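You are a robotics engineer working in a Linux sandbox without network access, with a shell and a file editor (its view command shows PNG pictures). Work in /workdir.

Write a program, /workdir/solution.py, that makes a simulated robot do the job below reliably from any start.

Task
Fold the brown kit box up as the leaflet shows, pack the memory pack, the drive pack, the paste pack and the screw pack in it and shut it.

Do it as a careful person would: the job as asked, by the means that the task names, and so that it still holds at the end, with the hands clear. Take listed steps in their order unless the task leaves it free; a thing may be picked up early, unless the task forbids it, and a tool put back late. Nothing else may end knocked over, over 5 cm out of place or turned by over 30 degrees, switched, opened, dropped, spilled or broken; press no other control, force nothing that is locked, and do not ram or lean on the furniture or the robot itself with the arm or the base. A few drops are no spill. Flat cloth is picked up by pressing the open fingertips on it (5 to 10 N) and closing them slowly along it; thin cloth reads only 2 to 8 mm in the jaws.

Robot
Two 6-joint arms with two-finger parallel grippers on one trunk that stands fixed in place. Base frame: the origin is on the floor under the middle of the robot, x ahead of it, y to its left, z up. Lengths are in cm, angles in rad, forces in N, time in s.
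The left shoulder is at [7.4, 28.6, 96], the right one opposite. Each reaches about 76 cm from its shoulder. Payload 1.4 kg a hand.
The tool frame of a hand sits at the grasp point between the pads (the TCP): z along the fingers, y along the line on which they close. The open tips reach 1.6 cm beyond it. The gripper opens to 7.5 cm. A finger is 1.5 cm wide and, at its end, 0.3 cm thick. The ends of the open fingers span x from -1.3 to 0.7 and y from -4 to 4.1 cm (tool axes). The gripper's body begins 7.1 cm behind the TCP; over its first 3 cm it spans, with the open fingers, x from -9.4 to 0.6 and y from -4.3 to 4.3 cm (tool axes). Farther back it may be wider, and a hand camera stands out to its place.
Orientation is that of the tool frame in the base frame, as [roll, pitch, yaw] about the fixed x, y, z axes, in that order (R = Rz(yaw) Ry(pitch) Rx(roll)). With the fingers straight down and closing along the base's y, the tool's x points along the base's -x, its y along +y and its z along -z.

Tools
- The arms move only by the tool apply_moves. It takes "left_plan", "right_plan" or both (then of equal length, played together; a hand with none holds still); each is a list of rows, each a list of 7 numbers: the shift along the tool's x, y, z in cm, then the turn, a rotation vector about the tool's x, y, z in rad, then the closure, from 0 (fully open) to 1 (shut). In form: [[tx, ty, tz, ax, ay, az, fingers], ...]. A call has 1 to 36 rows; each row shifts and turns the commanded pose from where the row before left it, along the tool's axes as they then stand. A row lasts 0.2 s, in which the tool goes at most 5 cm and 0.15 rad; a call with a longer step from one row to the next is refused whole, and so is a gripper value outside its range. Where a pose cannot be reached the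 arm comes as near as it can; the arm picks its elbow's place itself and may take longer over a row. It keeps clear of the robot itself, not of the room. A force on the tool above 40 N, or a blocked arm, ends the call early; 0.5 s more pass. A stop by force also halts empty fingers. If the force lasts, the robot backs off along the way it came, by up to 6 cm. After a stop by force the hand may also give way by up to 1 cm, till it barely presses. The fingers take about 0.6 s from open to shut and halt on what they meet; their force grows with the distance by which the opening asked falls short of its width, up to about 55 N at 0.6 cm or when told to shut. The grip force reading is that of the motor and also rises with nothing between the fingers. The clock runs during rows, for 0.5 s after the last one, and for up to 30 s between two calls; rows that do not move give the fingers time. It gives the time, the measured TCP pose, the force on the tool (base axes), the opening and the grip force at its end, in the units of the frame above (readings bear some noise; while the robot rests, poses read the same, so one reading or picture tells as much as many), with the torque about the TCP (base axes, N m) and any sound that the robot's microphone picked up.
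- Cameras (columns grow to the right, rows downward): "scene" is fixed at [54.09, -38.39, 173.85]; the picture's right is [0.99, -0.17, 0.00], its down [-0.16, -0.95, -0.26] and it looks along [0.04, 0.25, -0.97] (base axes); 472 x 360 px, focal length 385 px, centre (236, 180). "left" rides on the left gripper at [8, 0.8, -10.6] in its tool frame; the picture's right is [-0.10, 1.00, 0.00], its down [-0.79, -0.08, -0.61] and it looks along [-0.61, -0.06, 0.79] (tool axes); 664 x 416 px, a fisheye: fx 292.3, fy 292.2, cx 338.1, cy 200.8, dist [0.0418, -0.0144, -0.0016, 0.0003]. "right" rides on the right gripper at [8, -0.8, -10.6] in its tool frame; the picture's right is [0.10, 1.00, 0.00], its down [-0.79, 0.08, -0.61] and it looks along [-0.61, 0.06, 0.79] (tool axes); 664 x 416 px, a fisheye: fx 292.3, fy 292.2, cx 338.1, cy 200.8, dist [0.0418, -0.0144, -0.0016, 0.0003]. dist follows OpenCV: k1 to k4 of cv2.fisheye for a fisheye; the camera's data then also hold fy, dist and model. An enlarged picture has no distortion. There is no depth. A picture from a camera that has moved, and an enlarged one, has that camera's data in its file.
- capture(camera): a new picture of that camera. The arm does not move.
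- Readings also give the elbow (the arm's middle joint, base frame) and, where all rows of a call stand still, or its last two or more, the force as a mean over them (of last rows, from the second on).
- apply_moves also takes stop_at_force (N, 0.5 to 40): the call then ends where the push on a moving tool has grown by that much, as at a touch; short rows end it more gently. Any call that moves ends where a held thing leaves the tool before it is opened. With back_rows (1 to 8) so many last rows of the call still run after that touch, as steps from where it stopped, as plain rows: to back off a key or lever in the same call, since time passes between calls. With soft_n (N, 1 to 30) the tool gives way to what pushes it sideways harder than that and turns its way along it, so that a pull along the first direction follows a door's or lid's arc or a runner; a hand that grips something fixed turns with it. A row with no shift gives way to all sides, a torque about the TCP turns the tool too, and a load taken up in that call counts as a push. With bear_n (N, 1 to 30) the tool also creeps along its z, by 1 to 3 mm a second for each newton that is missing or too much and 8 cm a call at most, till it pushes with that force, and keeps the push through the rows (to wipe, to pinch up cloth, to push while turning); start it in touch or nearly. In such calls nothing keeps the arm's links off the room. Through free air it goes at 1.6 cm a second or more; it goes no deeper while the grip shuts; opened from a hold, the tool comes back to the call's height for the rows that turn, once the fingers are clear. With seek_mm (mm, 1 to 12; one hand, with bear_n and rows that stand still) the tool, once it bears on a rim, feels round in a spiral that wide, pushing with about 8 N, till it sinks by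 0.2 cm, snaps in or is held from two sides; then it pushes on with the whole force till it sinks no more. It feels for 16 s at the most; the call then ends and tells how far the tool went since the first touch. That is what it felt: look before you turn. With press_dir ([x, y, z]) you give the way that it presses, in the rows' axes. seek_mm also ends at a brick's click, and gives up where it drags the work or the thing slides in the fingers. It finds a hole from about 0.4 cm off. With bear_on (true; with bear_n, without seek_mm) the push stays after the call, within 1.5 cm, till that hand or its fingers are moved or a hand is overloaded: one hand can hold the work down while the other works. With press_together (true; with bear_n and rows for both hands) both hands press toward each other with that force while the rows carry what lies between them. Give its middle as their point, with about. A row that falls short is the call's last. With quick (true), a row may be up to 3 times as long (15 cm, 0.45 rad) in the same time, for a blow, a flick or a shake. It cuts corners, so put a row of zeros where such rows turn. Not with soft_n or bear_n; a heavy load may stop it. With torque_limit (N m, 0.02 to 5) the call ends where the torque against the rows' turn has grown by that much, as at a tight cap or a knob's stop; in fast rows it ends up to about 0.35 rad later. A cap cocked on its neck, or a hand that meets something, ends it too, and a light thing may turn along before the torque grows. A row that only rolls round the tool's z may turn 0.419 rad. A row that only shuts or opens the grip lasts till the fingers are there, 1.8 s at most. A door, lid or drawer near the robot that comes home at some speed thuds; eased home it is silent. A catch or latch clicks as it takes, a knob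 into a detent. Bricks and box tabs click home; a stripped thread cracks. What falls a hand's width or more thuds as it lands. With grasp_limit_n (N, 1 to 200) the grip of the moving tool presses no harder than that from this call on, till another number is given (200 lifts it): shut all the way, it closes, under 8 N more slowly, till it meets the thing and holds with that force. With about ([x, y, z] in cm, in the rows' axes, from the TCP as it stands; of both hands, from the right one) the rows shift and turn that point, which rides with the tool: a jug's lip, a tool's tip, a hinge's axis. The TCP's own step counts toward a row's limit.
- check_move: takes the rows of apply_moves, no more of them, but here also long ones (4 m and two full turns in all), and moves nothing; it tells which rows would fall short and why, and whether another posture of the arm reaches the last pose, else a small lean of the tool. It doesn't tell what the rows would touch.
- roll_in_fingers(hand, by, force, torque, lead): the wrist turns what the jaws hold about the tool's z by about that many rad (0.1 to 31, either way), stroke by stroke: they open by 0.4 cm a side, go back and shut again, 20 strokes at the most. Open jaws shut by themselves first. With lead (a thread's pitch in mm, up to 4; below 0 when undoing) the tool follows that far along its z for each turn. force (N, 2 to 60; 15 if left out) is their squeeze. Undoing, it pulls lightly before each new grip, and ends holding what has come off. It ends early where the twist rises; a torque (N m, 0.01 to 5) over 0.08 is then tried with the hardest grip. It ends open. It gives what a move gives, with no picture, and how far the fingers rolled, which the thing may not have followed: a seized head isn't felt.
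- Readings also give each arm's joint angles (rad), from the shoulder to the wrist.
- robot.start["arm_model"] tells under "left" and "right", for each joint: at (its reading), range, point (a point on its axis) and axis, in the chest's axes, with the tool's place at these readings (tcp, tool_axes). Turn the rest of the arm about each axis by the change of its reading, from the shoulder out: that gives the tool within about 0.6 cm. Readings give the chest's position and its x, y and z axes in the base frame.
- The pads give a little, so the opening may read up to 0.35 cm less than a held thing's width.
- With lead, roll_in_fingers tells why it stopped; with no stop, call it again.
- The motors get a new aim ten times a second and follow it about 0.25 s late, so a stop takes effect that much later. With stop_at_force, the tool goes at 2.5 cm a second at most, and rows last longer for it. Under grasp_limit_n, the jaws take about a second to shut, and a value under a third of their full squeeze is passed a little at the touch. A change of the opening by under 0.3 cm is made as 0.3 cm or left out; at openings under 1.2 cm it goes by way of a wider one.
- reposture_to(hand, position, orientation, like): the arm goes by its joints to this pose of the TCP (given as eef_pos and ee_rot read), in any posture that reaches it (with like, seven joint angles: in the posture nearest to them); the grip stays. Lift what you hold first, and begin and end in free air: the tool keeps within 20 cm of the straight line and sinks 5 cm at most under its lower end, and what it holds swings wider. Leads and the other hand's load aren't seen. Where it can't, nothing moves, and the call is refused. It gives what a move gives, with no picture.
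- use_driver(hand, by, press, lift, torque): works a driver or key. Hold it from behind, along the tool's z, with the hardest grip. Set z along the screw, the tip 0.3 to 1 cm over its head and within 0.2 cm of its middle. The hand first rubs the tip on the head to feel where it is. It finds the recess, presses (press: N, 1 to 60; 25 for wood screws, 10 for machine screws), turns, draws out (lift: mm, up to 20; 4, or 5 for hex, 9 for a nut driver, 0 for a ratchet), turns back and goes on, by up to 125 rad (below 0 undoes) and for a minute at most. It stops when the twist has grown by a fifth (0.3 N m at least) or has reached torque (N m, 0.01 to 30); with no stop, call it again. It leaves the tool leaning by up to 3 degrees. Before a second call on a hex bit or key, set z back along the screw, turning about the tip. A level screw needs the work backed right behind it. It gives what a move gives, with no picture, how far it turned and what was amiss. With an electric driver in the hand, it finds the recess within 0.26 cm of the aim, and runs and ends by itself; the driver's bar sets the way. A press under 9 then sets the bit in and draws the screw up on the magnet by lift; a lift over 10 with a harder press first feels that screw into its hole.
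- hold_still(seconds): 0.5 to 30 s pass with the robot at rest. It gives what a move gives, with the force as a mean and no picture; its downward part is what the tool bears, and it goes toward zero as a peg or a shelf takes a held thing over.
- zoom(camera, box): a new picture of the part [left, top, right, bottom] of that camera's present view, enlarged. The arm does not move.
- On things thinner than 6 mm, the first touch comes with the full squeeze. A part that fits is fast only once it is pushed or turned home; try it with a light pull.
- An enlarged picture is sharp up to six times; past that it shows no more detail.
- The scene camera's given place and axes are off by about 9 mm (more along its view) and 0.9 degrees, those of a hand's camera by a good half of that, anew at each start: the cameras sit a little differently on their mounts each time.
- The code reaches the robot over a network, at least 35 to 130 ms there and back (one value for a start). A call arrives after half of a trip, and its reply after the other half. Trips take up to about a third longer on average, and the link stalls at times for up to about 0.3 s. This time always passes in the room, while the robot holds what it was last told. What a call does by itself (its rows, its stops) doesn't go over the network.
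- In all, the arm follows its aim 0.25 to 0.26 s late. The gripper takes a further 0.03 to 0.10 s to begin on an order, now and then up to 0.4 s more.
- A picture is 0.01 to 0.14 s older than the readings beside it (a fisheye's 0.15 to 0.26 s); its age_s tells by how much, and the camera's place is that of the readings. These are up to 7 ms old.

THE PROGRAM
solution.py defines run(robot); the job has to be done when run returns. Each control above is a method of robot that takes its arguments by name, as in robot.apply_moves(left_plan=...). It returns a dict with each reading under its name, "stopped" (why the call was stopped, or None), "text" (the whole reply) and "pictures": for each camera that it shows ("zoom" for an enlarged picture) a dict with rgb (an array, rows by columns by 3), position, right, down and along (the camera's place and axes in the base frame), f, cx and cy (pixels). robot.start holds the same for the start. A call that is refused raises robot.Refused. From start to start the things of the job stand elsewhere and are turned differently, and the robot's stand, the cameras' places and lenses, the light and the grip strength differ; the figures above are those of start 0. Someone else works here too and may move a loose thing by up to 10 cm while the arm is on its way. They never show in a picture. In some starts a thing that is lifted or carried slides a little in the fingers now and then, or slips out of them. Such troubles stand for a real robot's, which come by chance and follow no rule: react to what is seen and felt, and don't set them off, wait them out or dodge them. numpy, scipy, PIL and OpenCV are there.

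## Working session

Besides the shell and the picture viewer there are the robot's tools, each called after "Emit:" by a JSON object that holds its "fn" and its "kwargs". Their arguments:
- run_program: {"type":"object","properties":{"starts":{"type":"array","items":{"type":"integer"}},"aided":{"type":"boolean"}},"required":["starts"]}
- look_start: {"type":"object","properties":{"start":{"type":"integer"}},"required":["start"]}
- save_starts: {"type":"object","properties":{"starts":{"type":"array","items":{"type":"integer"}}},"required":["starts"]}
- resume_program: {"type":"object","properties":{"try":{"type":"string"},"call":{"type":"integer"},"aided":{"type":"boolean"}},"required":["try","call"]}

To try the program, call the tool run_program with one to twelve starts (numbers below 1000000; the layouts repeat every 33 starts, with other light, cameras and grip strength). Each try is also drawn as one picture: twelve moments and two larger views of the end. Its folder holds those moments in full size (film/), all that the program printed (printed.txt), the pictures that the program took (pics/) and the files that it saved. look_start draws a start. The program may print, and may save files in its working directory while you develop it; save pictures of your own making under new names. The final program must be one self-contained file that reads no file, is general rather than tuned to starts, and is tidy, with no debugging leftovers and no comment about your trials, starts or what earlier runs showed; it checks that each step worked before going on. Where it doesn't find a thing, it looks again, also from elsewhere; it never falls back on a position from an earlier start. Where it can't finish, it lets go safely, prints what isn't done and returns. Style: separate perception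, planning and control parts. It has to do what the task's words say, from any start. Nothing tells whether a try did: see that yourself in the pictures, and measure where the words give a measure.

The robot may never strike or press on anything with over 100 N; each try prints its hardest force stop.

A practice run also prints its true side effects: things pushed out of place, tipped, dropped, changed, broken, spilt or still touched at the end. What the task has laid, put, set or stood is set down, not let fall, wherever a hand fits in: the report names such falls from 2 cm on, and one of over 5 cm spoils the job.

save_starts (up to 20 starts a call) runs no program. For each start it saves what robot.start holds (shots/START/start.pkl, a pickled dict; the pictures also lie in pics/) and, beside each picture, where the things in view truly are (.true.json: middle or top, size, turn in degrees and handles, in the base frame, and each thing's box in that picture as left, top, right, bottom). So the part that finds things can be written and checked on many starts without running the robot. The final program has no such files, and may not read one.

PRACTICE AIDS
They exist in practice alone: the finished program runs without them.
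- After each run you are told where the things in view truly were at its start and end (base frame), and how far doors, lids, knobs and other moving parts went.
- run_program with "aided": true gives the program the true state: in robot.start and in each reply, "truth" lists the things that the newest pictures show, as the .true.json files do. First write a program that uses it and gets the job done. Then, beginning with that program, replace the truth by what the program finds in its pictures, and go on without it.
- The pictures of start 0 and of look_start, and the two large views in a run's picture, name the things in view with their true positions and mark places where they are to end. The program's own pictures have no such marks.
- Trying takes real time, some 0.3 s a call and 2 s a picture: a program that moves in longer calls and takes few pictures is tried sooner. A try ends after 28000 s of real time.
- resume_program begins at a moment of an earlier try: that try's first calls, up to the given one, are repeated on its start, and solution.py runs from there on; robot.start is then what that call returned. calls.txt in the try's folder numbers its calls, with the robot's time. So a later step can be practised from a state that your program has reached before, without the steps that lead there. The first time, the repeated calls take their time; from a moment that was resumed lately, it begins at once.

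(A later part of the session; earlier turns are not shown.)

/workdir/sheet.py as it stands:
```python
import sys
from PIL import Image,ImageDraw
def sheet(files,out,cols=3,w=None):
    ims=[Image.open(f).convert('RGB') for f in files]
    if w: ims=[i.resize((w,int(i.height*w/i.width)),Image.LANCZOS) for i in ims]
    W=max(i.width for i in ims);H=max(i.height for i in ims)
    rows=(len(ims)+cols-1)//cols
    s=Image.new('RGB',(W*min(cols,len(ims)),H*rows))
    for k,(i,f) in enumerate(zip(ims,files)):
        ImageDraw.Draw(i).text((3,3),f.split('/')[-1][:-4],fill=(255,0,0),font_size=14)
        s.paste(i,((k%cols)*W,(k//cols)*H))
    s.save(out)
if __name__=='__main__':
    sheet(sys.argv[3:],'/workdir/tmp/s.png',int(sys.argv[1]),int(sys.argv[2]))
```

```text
truly, at the start (base frame, cm): brown kit box middle [37.7, 19.4, 74.1], turned -10.0 degrees; memory pack middle [58.7, 2.8, 75.2], turned -43.0 degrees; brown kit box inside top [37.7, 19.6, 74.3], turned -10.0 degrees; drive pack middle [63.4, 8.0, 75.2], turned -43.0 degrees; paste pack middle [53.9, -2.3, 75.3], turned -43.0 degrees; screw pack middle [49.4, -7.2, 75.3], turned -43.0 degrees; brown kit box left front ear middle [24.8, 12.8, 74.1], turned to -0.0 degrees (shut 90.0, open 0.0); brown kit box front wall middle [36.2, 11.0, 74.1], turned to -0.0 degrees (shut 90.0, open 0.0); brown kit box left side middle [26.3, 21.4, 74.1], turned to 0.0 degrees (shut 90.0, open 0.0); brown kit box wall top middle [35.7, 8.3, 74.1], turned to -0.0 degrees (shut 90.0, open 0.0); brown kit box inner wall middle [35.3, 5.6, 74.1], turned to -0.0 degrees (shut 90.0, open 0.0); brown kit box left back ear middle [27.8, 29.8, 74.1], turned to 0.0 degrees (shut 90.0, open 0.0); brown kit box back wall middle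 [39.1, 27.9, 74.1], turned to -0.0 degrees (shut 90.0, open 0.0); brown kit box right front ear middle [47.5, 8.8, 74.1], turned to -0.0 degrees (shut 90.0, open 0.0); brown kit box right side middle [49.1, 17.4, 74.1], turned to 0.0 degrees (shut 90.0, open 0.0); brown kit box right back ear middle [50.5, 25.8, 74.1], turned to 0.0 degrees (shut 90.0, open 0.0)
truly, at the end (base frame, cm): brown kit box middle [38.5, 9.8, 74.1], turned -43.0 degrees; memory pack middle [40.6, 11.7, 75.1], turned -45.0 degrees; brown kit box inside top [38.6, 9.9, 74.3], turned -43.0 degrees; drive pack middle [41.4, 10.8, 76.8], turned -46.0 degrees; paste pack middle [37.6, 8.0, 75.2], turned -45.0 degrees; screw pack middle [37.6, 7.4, 77.0], turned -41.0 degrees; brown kit box left back ear middle [37.7, 18.5, 76.6], turned to 89.4 degrees (shut 90.0, open 0.0); brown kit box left lid wing middle [32.5, 15.8, 77.7], turned to 96.9 degrees (shut 90.0, open 0.0); brown kit box left side middle [31.8, 16.0, 76.6], turned to 89.3 degrees (shut 90.0, open 0.0); brown kit box back wall middle [42.8, 14.4, 76.6], turned to 87.1 degrees (shut 90.0, open 0.0); brown kit box lid middle [39.0, 10.4, 79.4], turned to 88.6 degrees (shut 90.0, open 0.0); brown kit box left front ear middle [30.0, 9.8, 76.6], turned to 89.6 degrees (shut 90.0, open 0.0); brown kit box wall top middle [34.5, 5.5, 79.0], turned to 82.0 degrees (shut 90.0, open 0.0); brown kit box lid flap middle [35.1, 6.1, 77.8], turned to 90.2 degrees (shut 90.0, open 0.0); brown kit box inner wall middle [34.8, 5.8, 76.7], turned to 97.0 degrees (shut 90.0, open 0.0); brown kit box right back ear middle [47.2, 9.7, 76.5], turned to 89.4 degrees (shut 90.0, open 0.0)
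truly, parts that move: brown kit box left front ear turns from 90 (shut) to 0 (open) degrees: -0 at the start, -19.8 to 151.5 on the way, 89.6 at the end; brown kit box front wall turns from 90 (shut) to 0 (open) degrees: -0 at the start, -0.1 to 90.7 on the way, 89.4 at the end; brown kit box left side turns from 90 (shut) to 0 (open) degrees: 0 at the start, -0.5 to 143.2 on the way, 89.3 at the end; brown kit box wall top turns from 90 (shut) to 0 (open) degrees: -0 at the start, -0 to 97.4 on the way, 82 at the end; brown kit box inner wall turns from 90 (shut) to 0 (open) degrees: -0 at the start, -0 to 107.5 on the way, 97 at the end; brown kit box left back ear turns from 90 (shut) to 0 (open) degrees: 0 at the start, -19.8 to 154.3 on the way, 89.4 at the end; brown kit box back wall turns from 90 (shut) to 0 (open) degrees: -0 at the start, -1.9 to 87.1 on the way, 87.1 at the end; brown kit box right front ear turns from 90 (shut) to 0 (open) degrees: -0 at the start, -38.9 to 152.4 on the way, 89.6 at the end
The box is folded, packed and shut.
```

```bash
cd /workdir; cmp solution.py tmp/clean_084.py && echo same; for s in 104 67 85 86 87 88 90 92 93 94 96 97; do echo "$s: $(cat runs/084_start$s/printed.txt | tail -2)"; done; ls runs/084_start92 runs/084_start92/film; ls runs/084_start92/pics | wc -l; cat x/sheet.py; grep -n -i "stop" runs/084_start67/calls.txt | cut -c1-200 | head
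```

```text
same
104: The box is folded, packed and shut.
67: The box is folded, packed and shut.
85: The box is folded, packed and shut.
86: The box is folded, packed and shut.
87: The box is folded, packed and shut.
88: The box is folded, packed and shut.
90: The box is folded, packed and shut.
92: The box is folded, packed and shut.
93: The box is folded, packed and shut.
94: The box is folded, packed and shut.
96: The box is folded, packed and shut.
97: The box is folded, packed and shut.
runs/084_start92:
calls.txt
film
film.png
pics
printed.txt
solution.py

runs/084_start92/film:
00_0s.png
01_35s.png
02_88s.png
03_158s.png
04_254s.png
05_364s.png
06_589s.png
07_808s.png
08_997s.png
09_1167s.png
10_1437s.png
11_1687s.png
270
import sys,cv2,numpy as np,glob,os
d=sys.argv[1]; lo,hi=int(sys.argv[2]),int(sys.argv[3]); out=sys.argv[4]; cols=int(sys.argv[5]) if sys.argv[5:] else 4
fs=[f for f in sorted(glob.glob(d+'/pics/*.png'),key=lambda f:int(os.path.basename(f).split('_')[0])) if lo<=int(os.path.basename(f).split('_')[0])<=hi]
w=1600//cols; h=w*416//664; ims=[]
for f in fs:
    im=cv2.resize(cv2.imread(f),(w,h),interpolation=cv2.INTER_AREA); cv2.putText(im,os.path.basename(f)[:-4],(4,16),0,0.55,(0,255,255),2); ims.append(im)
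ims+=[0*ims[0]]*(-len(ims)%cols)
cv2.imwrite(out,np.vstack([np.hstack(ims[i:i+cols]) for i in range(0,len(ims),cols)]))
```

View /workdir/runs/084_start92/film.png

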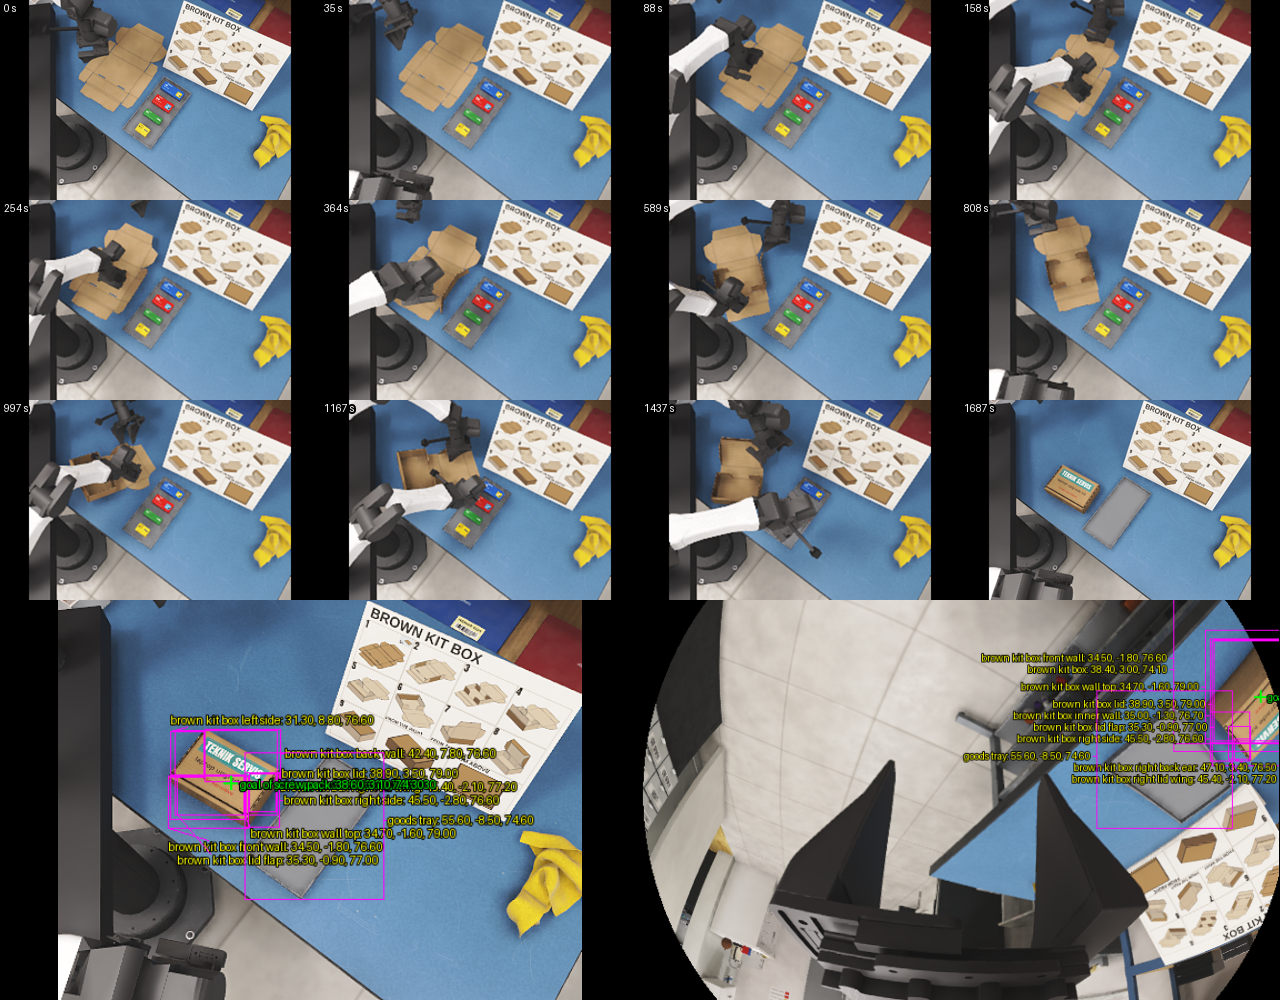

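View /workdir/runs/084_start97/film.png

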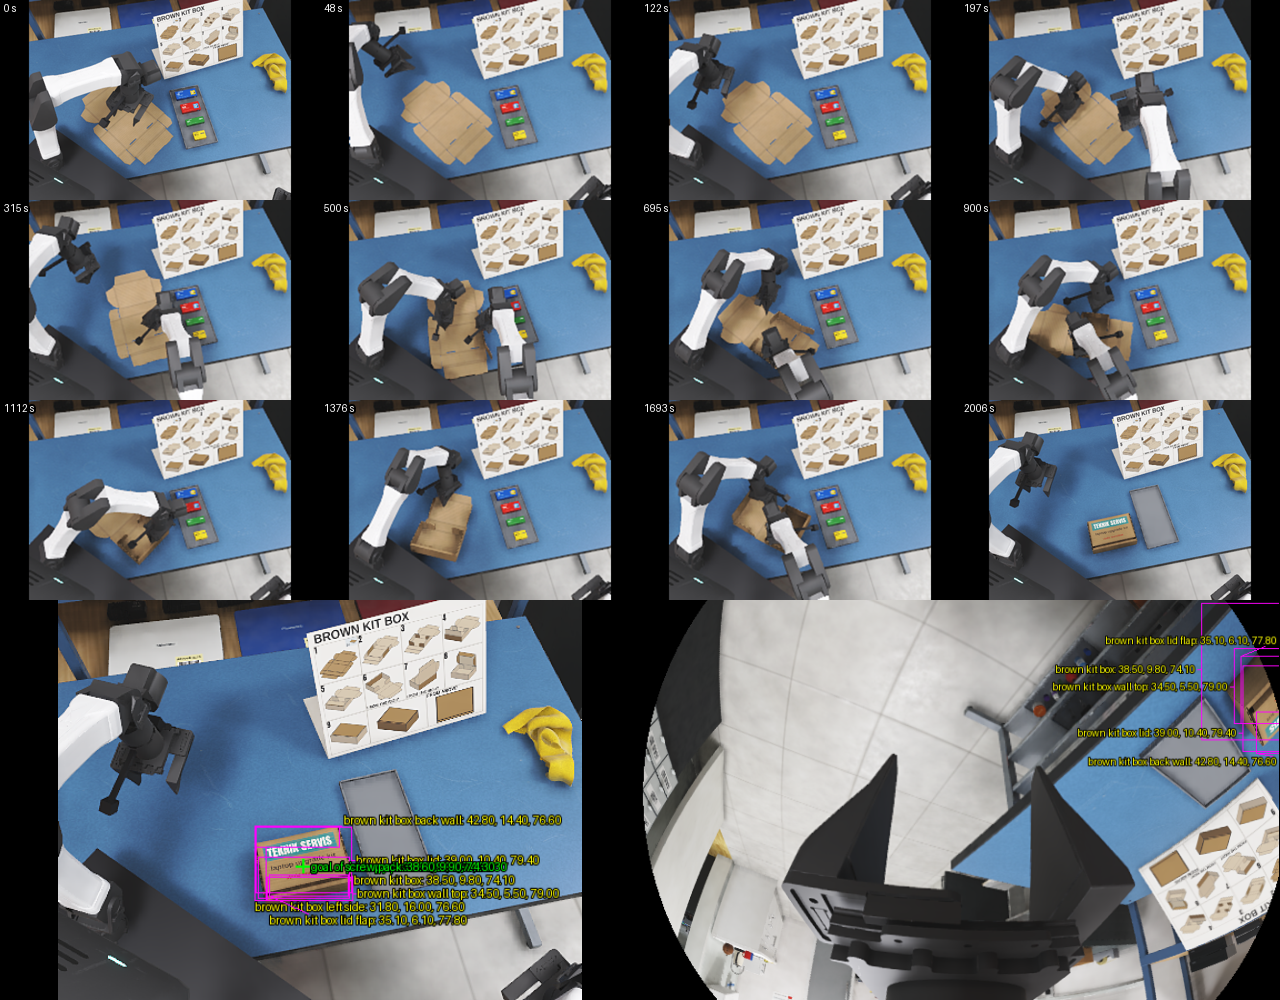

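```bash
cd /workdir; python3 - <<'E'
import cv2,glob,numpy as np
ims=[]
for s in (104,67,85,86,87,88,90,92,93,94,96,97):
    f=sorted(glob.glob(f'runs/084_start{s}/film/*.png'))[-1]
    im=cv2.imread(f); im=cv2.resize(im,(400,305),interpolation=cv2.INTER_AREA)
    cv2.putText(im,str(s),(6,24),0,0.8,(0,255,255),2); ims.append(im)
cv2.imwrite('tmp/ends84.png',np.vstack([np.hstack(ims[i:i+4]) for i in range(0,12,4)]))
E
ls runs/084_start97/pics/*.png | sort -t/ -k4 -n | tail -14; tail -50 runs/084_start97/calls.txt | cut -c1-150; grep -n "def shut_tasks" -A48 src/49_tasks.py
```

```text
runs/084_start97/pics/1008_left.png
runs/084_start97/pics/1015_left.png
runs/084_start97/pics/1020_right.png
runs/084_start97/pics/1026_right.png
runs/084_start97/pics/1032_right.png
runs/084_start97/pics/1036_left.png
runs/084_start97/pics/1045_left.png
runs/084_start97/pics/1046_right.png
runs/084_start97/pics/1050_right.png
runs/084_start97/pics/1082_left.png
runs/084_start97/pics/1083_right.png
runs/084_start97/pics/1087_left.png
runs/084_start97/pics/1091_left.png
runs/084_start97/pics/1092_right.png
980 1928.6 s hold_still
981 1928.8 s capture
982 1928.9 s capture
983 1931.4 s apply_moves
984 1934.1 s apply_moves
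985 1935.2 s hold_still
986 1935.4 s capture
987 1938.5 s apply_moves
988 1941.3 s apply_moves
989 1942.7 s apply_moves
990 1944.9 s apply_moves
991 1947.0 s apply_moves
992 1949.0 s apply_moves
993 1950.8 s apply_moves
994 1951.9 s apply_moves
995 1952.9 s apply_moves
996 1954.0 s apply_moves
997 1955.8 s apply_moves
998 1956.6 s apply_moves
999 1957.5 s apply_moves
1000 1958.9 s apply_moves
1001 1959.7 s reposture_to
1002 1960.6 s reposture_to
1003 1961.4 s apply_moves
1004 1962.8 s apply_moves
1005 1964.2 s apply_moves
1006 1965.3 s apply_moves
1007 1966.1 s apply_moves
1008 1967.0 s apply_moves
1009 1969.2 s apply_moves
1010 1970.5 s apply_moves
1011 1971.5 s apply_moves
1012 1972.6 s apply_moves
1013 1973.8 s apply_moves
1014 1979.0 s apply_moves
1015 1981.7 s apply_moves
1016 1982.8 s hold_still
1017 1982.9 s capture
1018 1983.1 s capture
1019 1987.4 s apply_moves
1020 1989.8 s apply_moves
1021 1991.0 s hold_still
1022 1991.1 s capture
1023 1993.7 s apply_moves
1024 1997.6 s apply_moves
1025 1998.8 s hold_still
1026 1998.9 s capture
1027 1999.1 s capture
1028 2001.4 s apply_moves
1029 2005.5 s apply_moves
90:def shut_tasks(angles, tries):
91-    """Lid down with its flap behind the front wall, then level."""
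92-    if not lid_down(angles):
93-        step = partial(shut_step, bend=min(115 + 3 * tries["shut the lid"], 124))
94-        return angles["back"] < 36 and heel_tasks(angles, tries, 76) or [
95-            Task("shut the lid", step, SHUT, LID_STATION, 2.8, 0, [SPRUNG])]
96-    task = Task("press the lid level", level_step, {"lid": 180 - angles["back"]}, LID_STATION, 3.0, 5)
97-    return [task] if angles["back"] + angles["lid"] < (np.inf, 172, 170, 0)[tries[task.title]] else []
98-
99-
100-SEAT_TASK = Task("press the front wall home", seat_step, TUCKED, FRONT_STATION, 2.0, 0, UNTUCKED)
```

View /workdir/tmp/ends84.png

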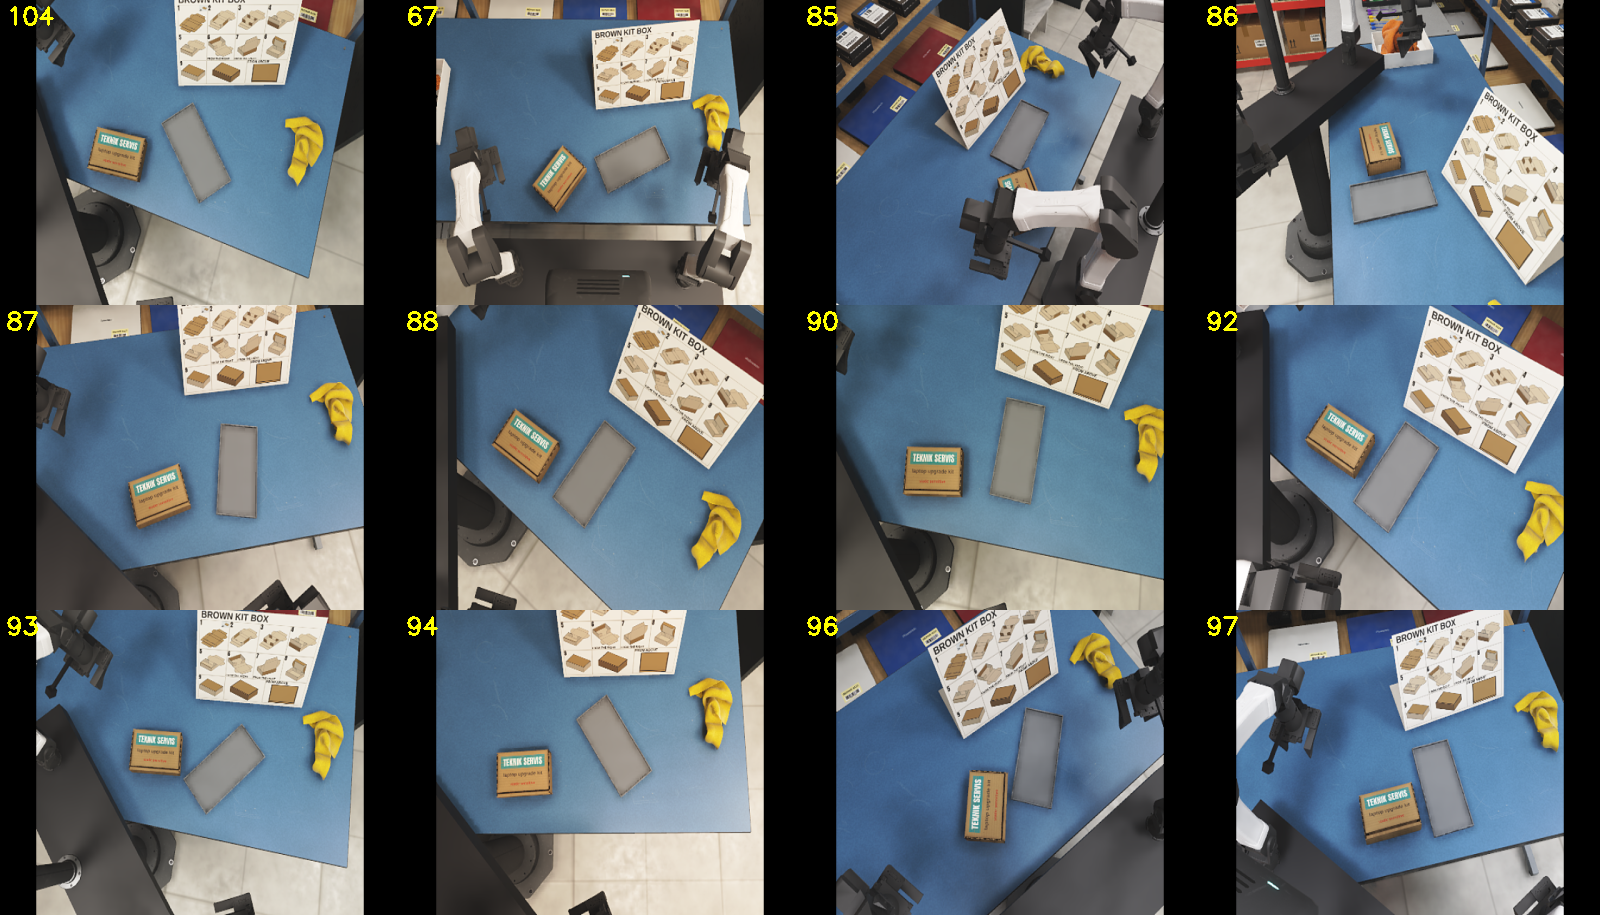

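```bash
cd /workdir; python3 x/sheet.py runs/084_start97 1082 1092 tmp/s97.png 3; for s in 67 85 92 96; do echo $s $(ls runs/084_start$s/pics/*.png | xargs -n1 basename | sort -n | tail -24 | tr '\n' ' '); done; grep -n "def level_step" -A32 src/45_strokes.py; grep -n "def lid_down" -A6 src/*.py
```

```text
67 1079_left.png 1080_right.png 1081_zoom.png 1086_left.png 1095_left.png 1096_right.png 1100_right.png 1108_right.png 1114_right.png 1117_right.png 1125_right.png 1134_right.png 1139_left.png 1148_left.png 1157_left.png 1160_left.png 1169_left.png 1170_right.png 1174_right.png 1203_left.png 1204_right.png 1209_left.png 1222_left.png 1223_right.png
85 887_left.png 888_right.png 889_zoom.png 894_right.png 902_right.png 911_right.png 914_right.png 921_right.png 929_right.png 932_right.png 941_right.png 948_right.png 951_right.png 957_right.png 966_right.png 970_left.png 979_left.png 980_right.png 984_right.png 1016_left.png 1017_right.png 1021_left.png 1035_left.png 1036_right.png
92 835_left.png 836_right.png 837_zoom.png 843_right.png 852_right.png 858_right.png 862_left.png 871_left.png 879_left.png 884_right.png 893_right.png 901_right.png 904_right.png 913_right.png 922_right.png 925_right.png 934_left.png 935_right.png 940_right.png 971_left.png 972_right.png 976_left.png 990_left.png 991_right.png
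96 900_right.png 906_right.png 915_right.png 919_left.png 929_left.png 935_left.png 938_left.png 947_left.png 955_left.png 959_right.png 966_right.png 972_right.png 976_right.png 983_right.png 992_right.png 996_left.png 1005_left.png 1006_right.png 1010_right.png 1044_left.png 1045_right.png 1049_left.png 1060_left.png 1061_right.png
533:def level_step(room):
534-    return Step(room, level_strokes(room.angles), "back", [], None)
535-
536-
537-def shut_step(room, bend):
538-    swing = [{"back": 90, "lid": a} for a in (25, 40, 52, 63)]
539-    return Step(room, shut_strokes(room.angles, bend), "back", swing, "top")
src/20_models.py:212:def lid_down(angles):
src/20_models.py-213-    """A lid stays this low only with its flap behind the front wall."""
src/20_models.py-214-    return angles["back"] > 75 and angles["back"] + angles["lid"] > 163
src/20_models.py-215-
src/20_models.py-216-
src/20_models.py-217-def crease(name):
src/20_models.py-218-    """The crease's frame on the flat blank: x out along the panel, y along the crease, z up."""
```

View /workdir/tmp/s97.png

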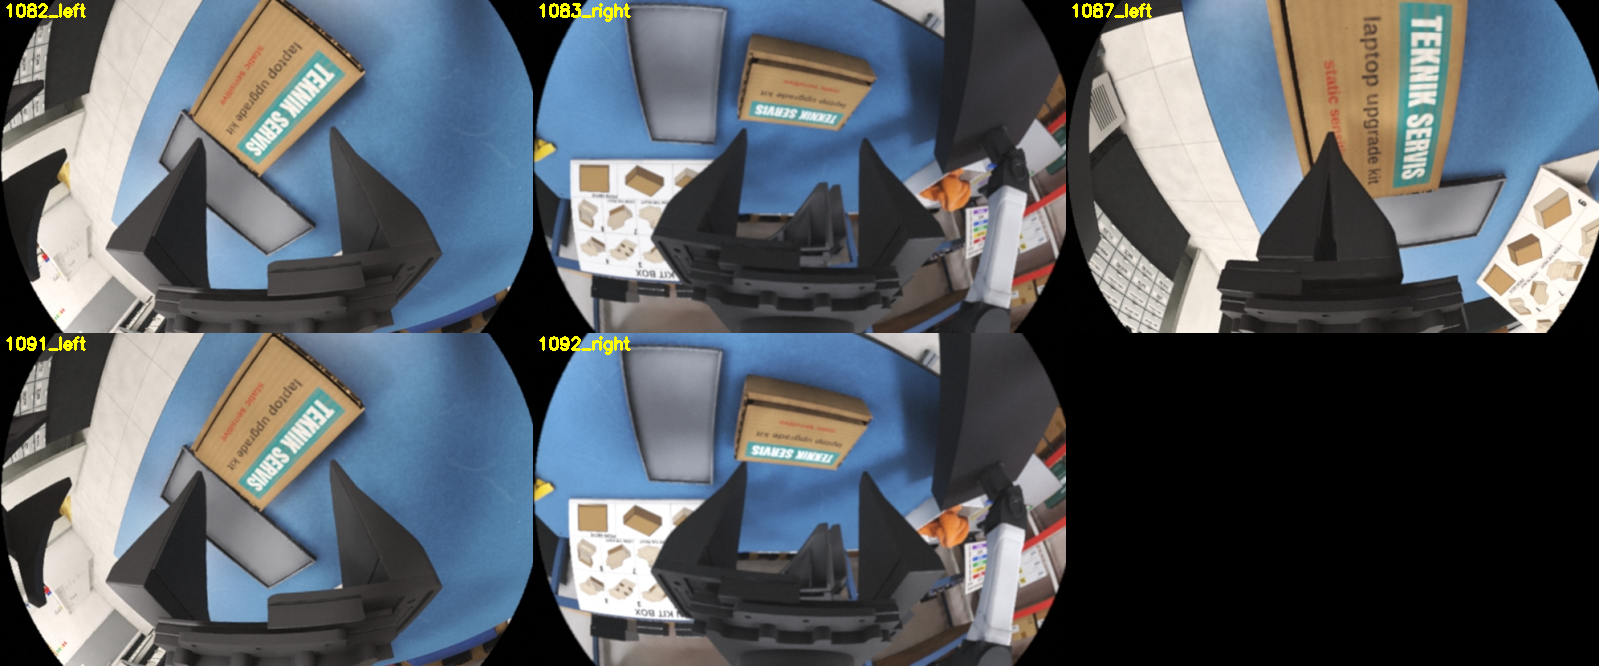

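```bash
cd /workdir; python3 - <<'E'
import cv2,numpy as np
sel={67:['1169_left','1170_right'],85:['979_left','980_right'],92:['934_left','935_right'],96:['1005_left','1006_right']}
ims=[]
for s,fs in sel.items():
    for f in fs:
        im=cv2.resize(cv2.imread(f'runs/084_start{s}/pics/{f}.png'),(498,312),interpolation=cv2.INTER_AREA)
        cv2.putText(im,f'{s} {f}',(6,20),0,0.6,(0,255,255),2); ims.append(im)
cv2.imwrite('tmp/packs84.png',np.vstack([np.hstack(ims[i:i+2]) for i in range(0,8,2)]))
E
grep -n "def level_strokes" -A28 src/45_strokes.py; grep -n "def stow" -A45 src/60_job.py
```

```text
313:def level_strokes(angles):
314-    """The shut fingers press the lid, whose flap is in, down till it lies level."""
315-    turned = pointing(*TURNS[TURNS[:, 0] > 50].T)
316-    R, along = np.tile(turned, (3, 1, 1)), np.repeat([0, -3, 3], len(turned))
317-
318-    def on_lid(slope, force=0.0, off=0.0):
319-        lid = frames({"back": angles["back"], "lid": slope - angles["back"]})["lid"]
320-        return touch(R, fingertip(R), apply(lid, np.outer(along, [1, 0, 0]) + [0, 20.6, -CARD / 2 - off]), 0,
321-                     force * lid[:3, 2])
322-
323-    start = angles["back"] + angles["lid"]
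324-    return Strokes(1 + R[:, 2, 2] + 0.1 * np.abs(along), {
325-        "near": [on_lid(start, off=3), on_lid(start, off=0.8)],
326-        "over": [on_lid(slope, 1) for slope in np.linspace(start, 180, 4)],
327-        "away": [on_lid(180), on_lid(180, off=3)]})
328-
329-
330-# ======================================================================== planning: which hand does what
331-
332-HOLD_SPOTS = {"floor": list(itertools.product((-6, -3, 0, 3, 6), (-3.5, 0, 3.5), [CARD])),
333-              "lid": list(itertools.product((-7, -3.5, 0, 3.5, 7), (13.5, 16, 19), [CARD])),
334-              "top": [(-8.3, -5.85, 5.1), (8.3, -5.85, 5.1)]}
335-TOP_PRESS = 12.0
336-
337-
338-def fingertip(R):
339-    """The corner of the shut fingers' end that comes down first."""
340-    return np.array([0.4, 0.25, TIP]) * np.where([True, True, False], -np.tanh(8 * R[..., 2, :]), 1)
341-
123:    def stow(self, name):
124-        """One try at laying a pack in its berth; ends with a look at where the pack is."""
125-        rig, room, eyes = self.rig, self.room, self.eyes
126-        _, side, grip, _ = carry = self.plan_carry(name)
127-        trace_carry(name, carry)
128-        if side is None:
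129-            return eyes.follow_tray(room.tray)
130-        rig.park(room, OTHER[side])
131-        known = room.pack_pose(name)
132-        if not bring(rig, room, {side: hovering(room, name, grip)}):
133-            return self.tried[name].append(grip.pose)
134-        source = find_pack(eyes.capture(side), name, known, 2)
135-        trace_pack("near", name, source, known)
136-        if source is None and not self.tries["pack the " + name] % 2:
137-            source = known
138-        if source is None or gap(source, known)[1] > 0.25:
139-            eyes.follow_pack(name, known)
140-            return eyes.follow_tray(room.tray)
141-        room.take_stock(skip=[name])
142-        self.tried[name].append(grip.pose)
143-        guess = self.deliver(name, source, carry) if pick_up(rig, side, name, source, grip) else source
144-        if rig[side].goal.width == 0:
145-            let_go(rig, side, grip.width + 1, 2)
146-        eyes.follow_pack(name, guess, eyes.capture(side))
147-        trace_pack("laid", name, room.pack_pose(name), guess)
148-        room.take_stock()
149-
150-    def deliver(self, name, source, carry):
151-        """Takes a held pack to its berth, or back if there is no way. Gives the pose at which to look for it."""
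152-        rig, room, eyes = self.rig, self.room, self.eyes
153-        _, side, grip, target = carry
154-        shut = grip._replace(width=0.0)
155-        while True:
156-            goal = room.box @ target
157-            arrived = bring(rig, room, {side: shifted(placed(goal, shut), CARRY_HEIGHT * UP)})
158-            views = eyes.capture(side)
159-            if eyes.box_in_place(views):
160-                break
161-            rig.park(room, side)
162-            eyes.follow_box(self.sighting)
163-        if holds(rig[side], name):
164-            if not arrived:
165-                put_back(rig, room, side)
166-                return source
167-            meant = rig[side].pose @ inv(grip.pose)
168-            seen = find_pack(views, name, meant, 3)
```

View /workdir/tmp/packs84.png

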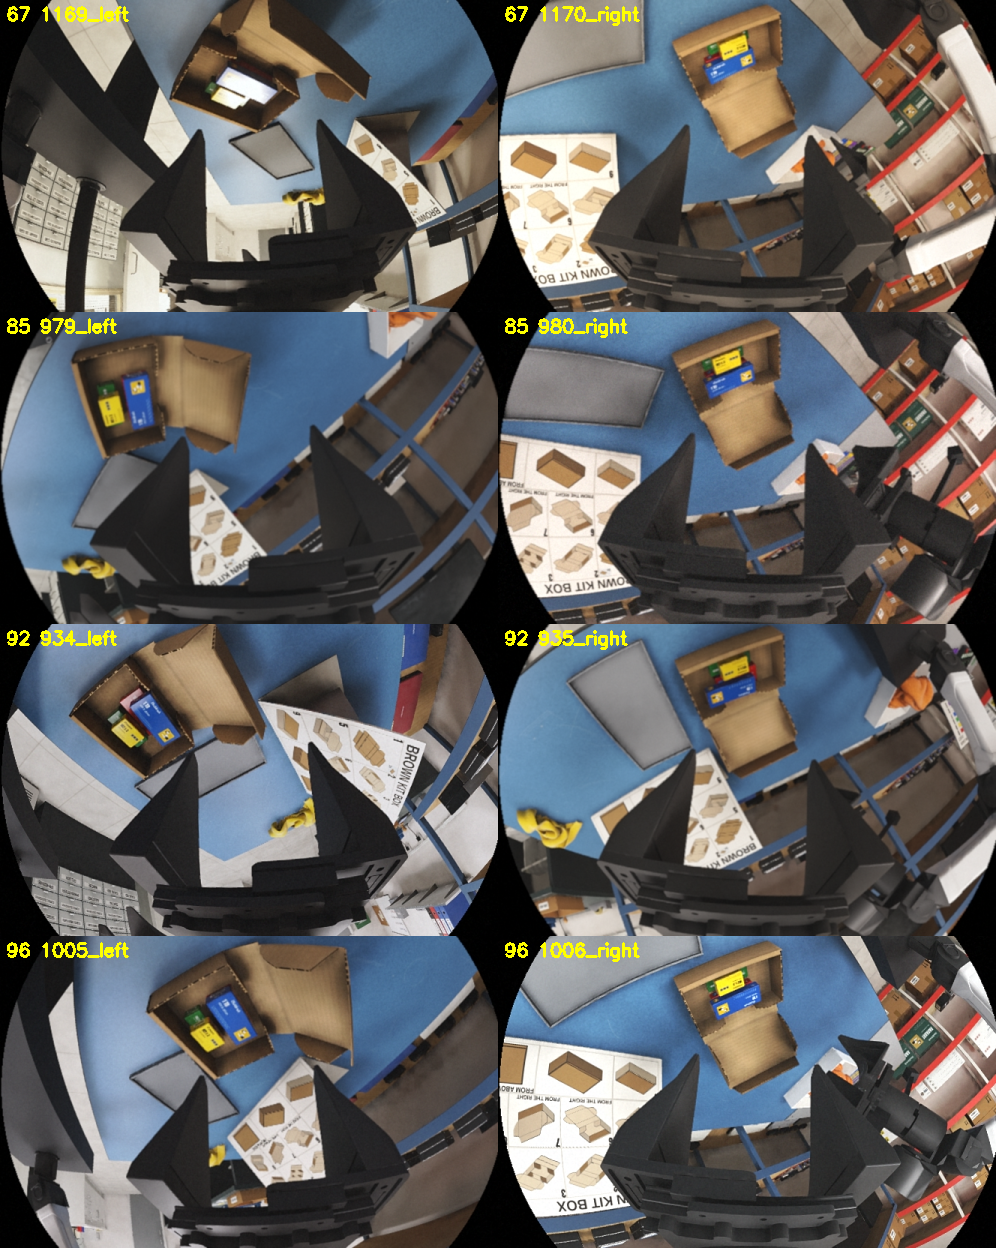

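```bash
cd /workdir; for s in 104 67 85 86 87 88 90 92 93 94 96 97; do echo -n "$s:$(ls -d runs/*_start$s | wc -l) "; done; echo; cmp solution.py runs/084_start97/solution.py && echo "same file as run"; grep -n "^import\|^from" solution.py; grep -n -i -E "\bopen\(|np\.load|imread|imwrite|pickle|truth|trial|earlier run|start [0-9]|debug|todo" solution.py
```

```text
104:1 67:1 85:1 86:1 87:1 88:1 90:1 92:1 93:1 94:1 96:1 97:1 
same file as run
6:import copy
7:import itertools
8:import re
9:from collections import Counter, defaultdict, namedtuple
10:from contextlib import suppress
11:from functools import partial
13:import cv2
14:import numpy as np
15:from scipy import ndimage
16:from scipy.optimize import least_squares
17:from scipy.spatial import cKDTree
18:from scipy.spatial.transform import Rotation
```

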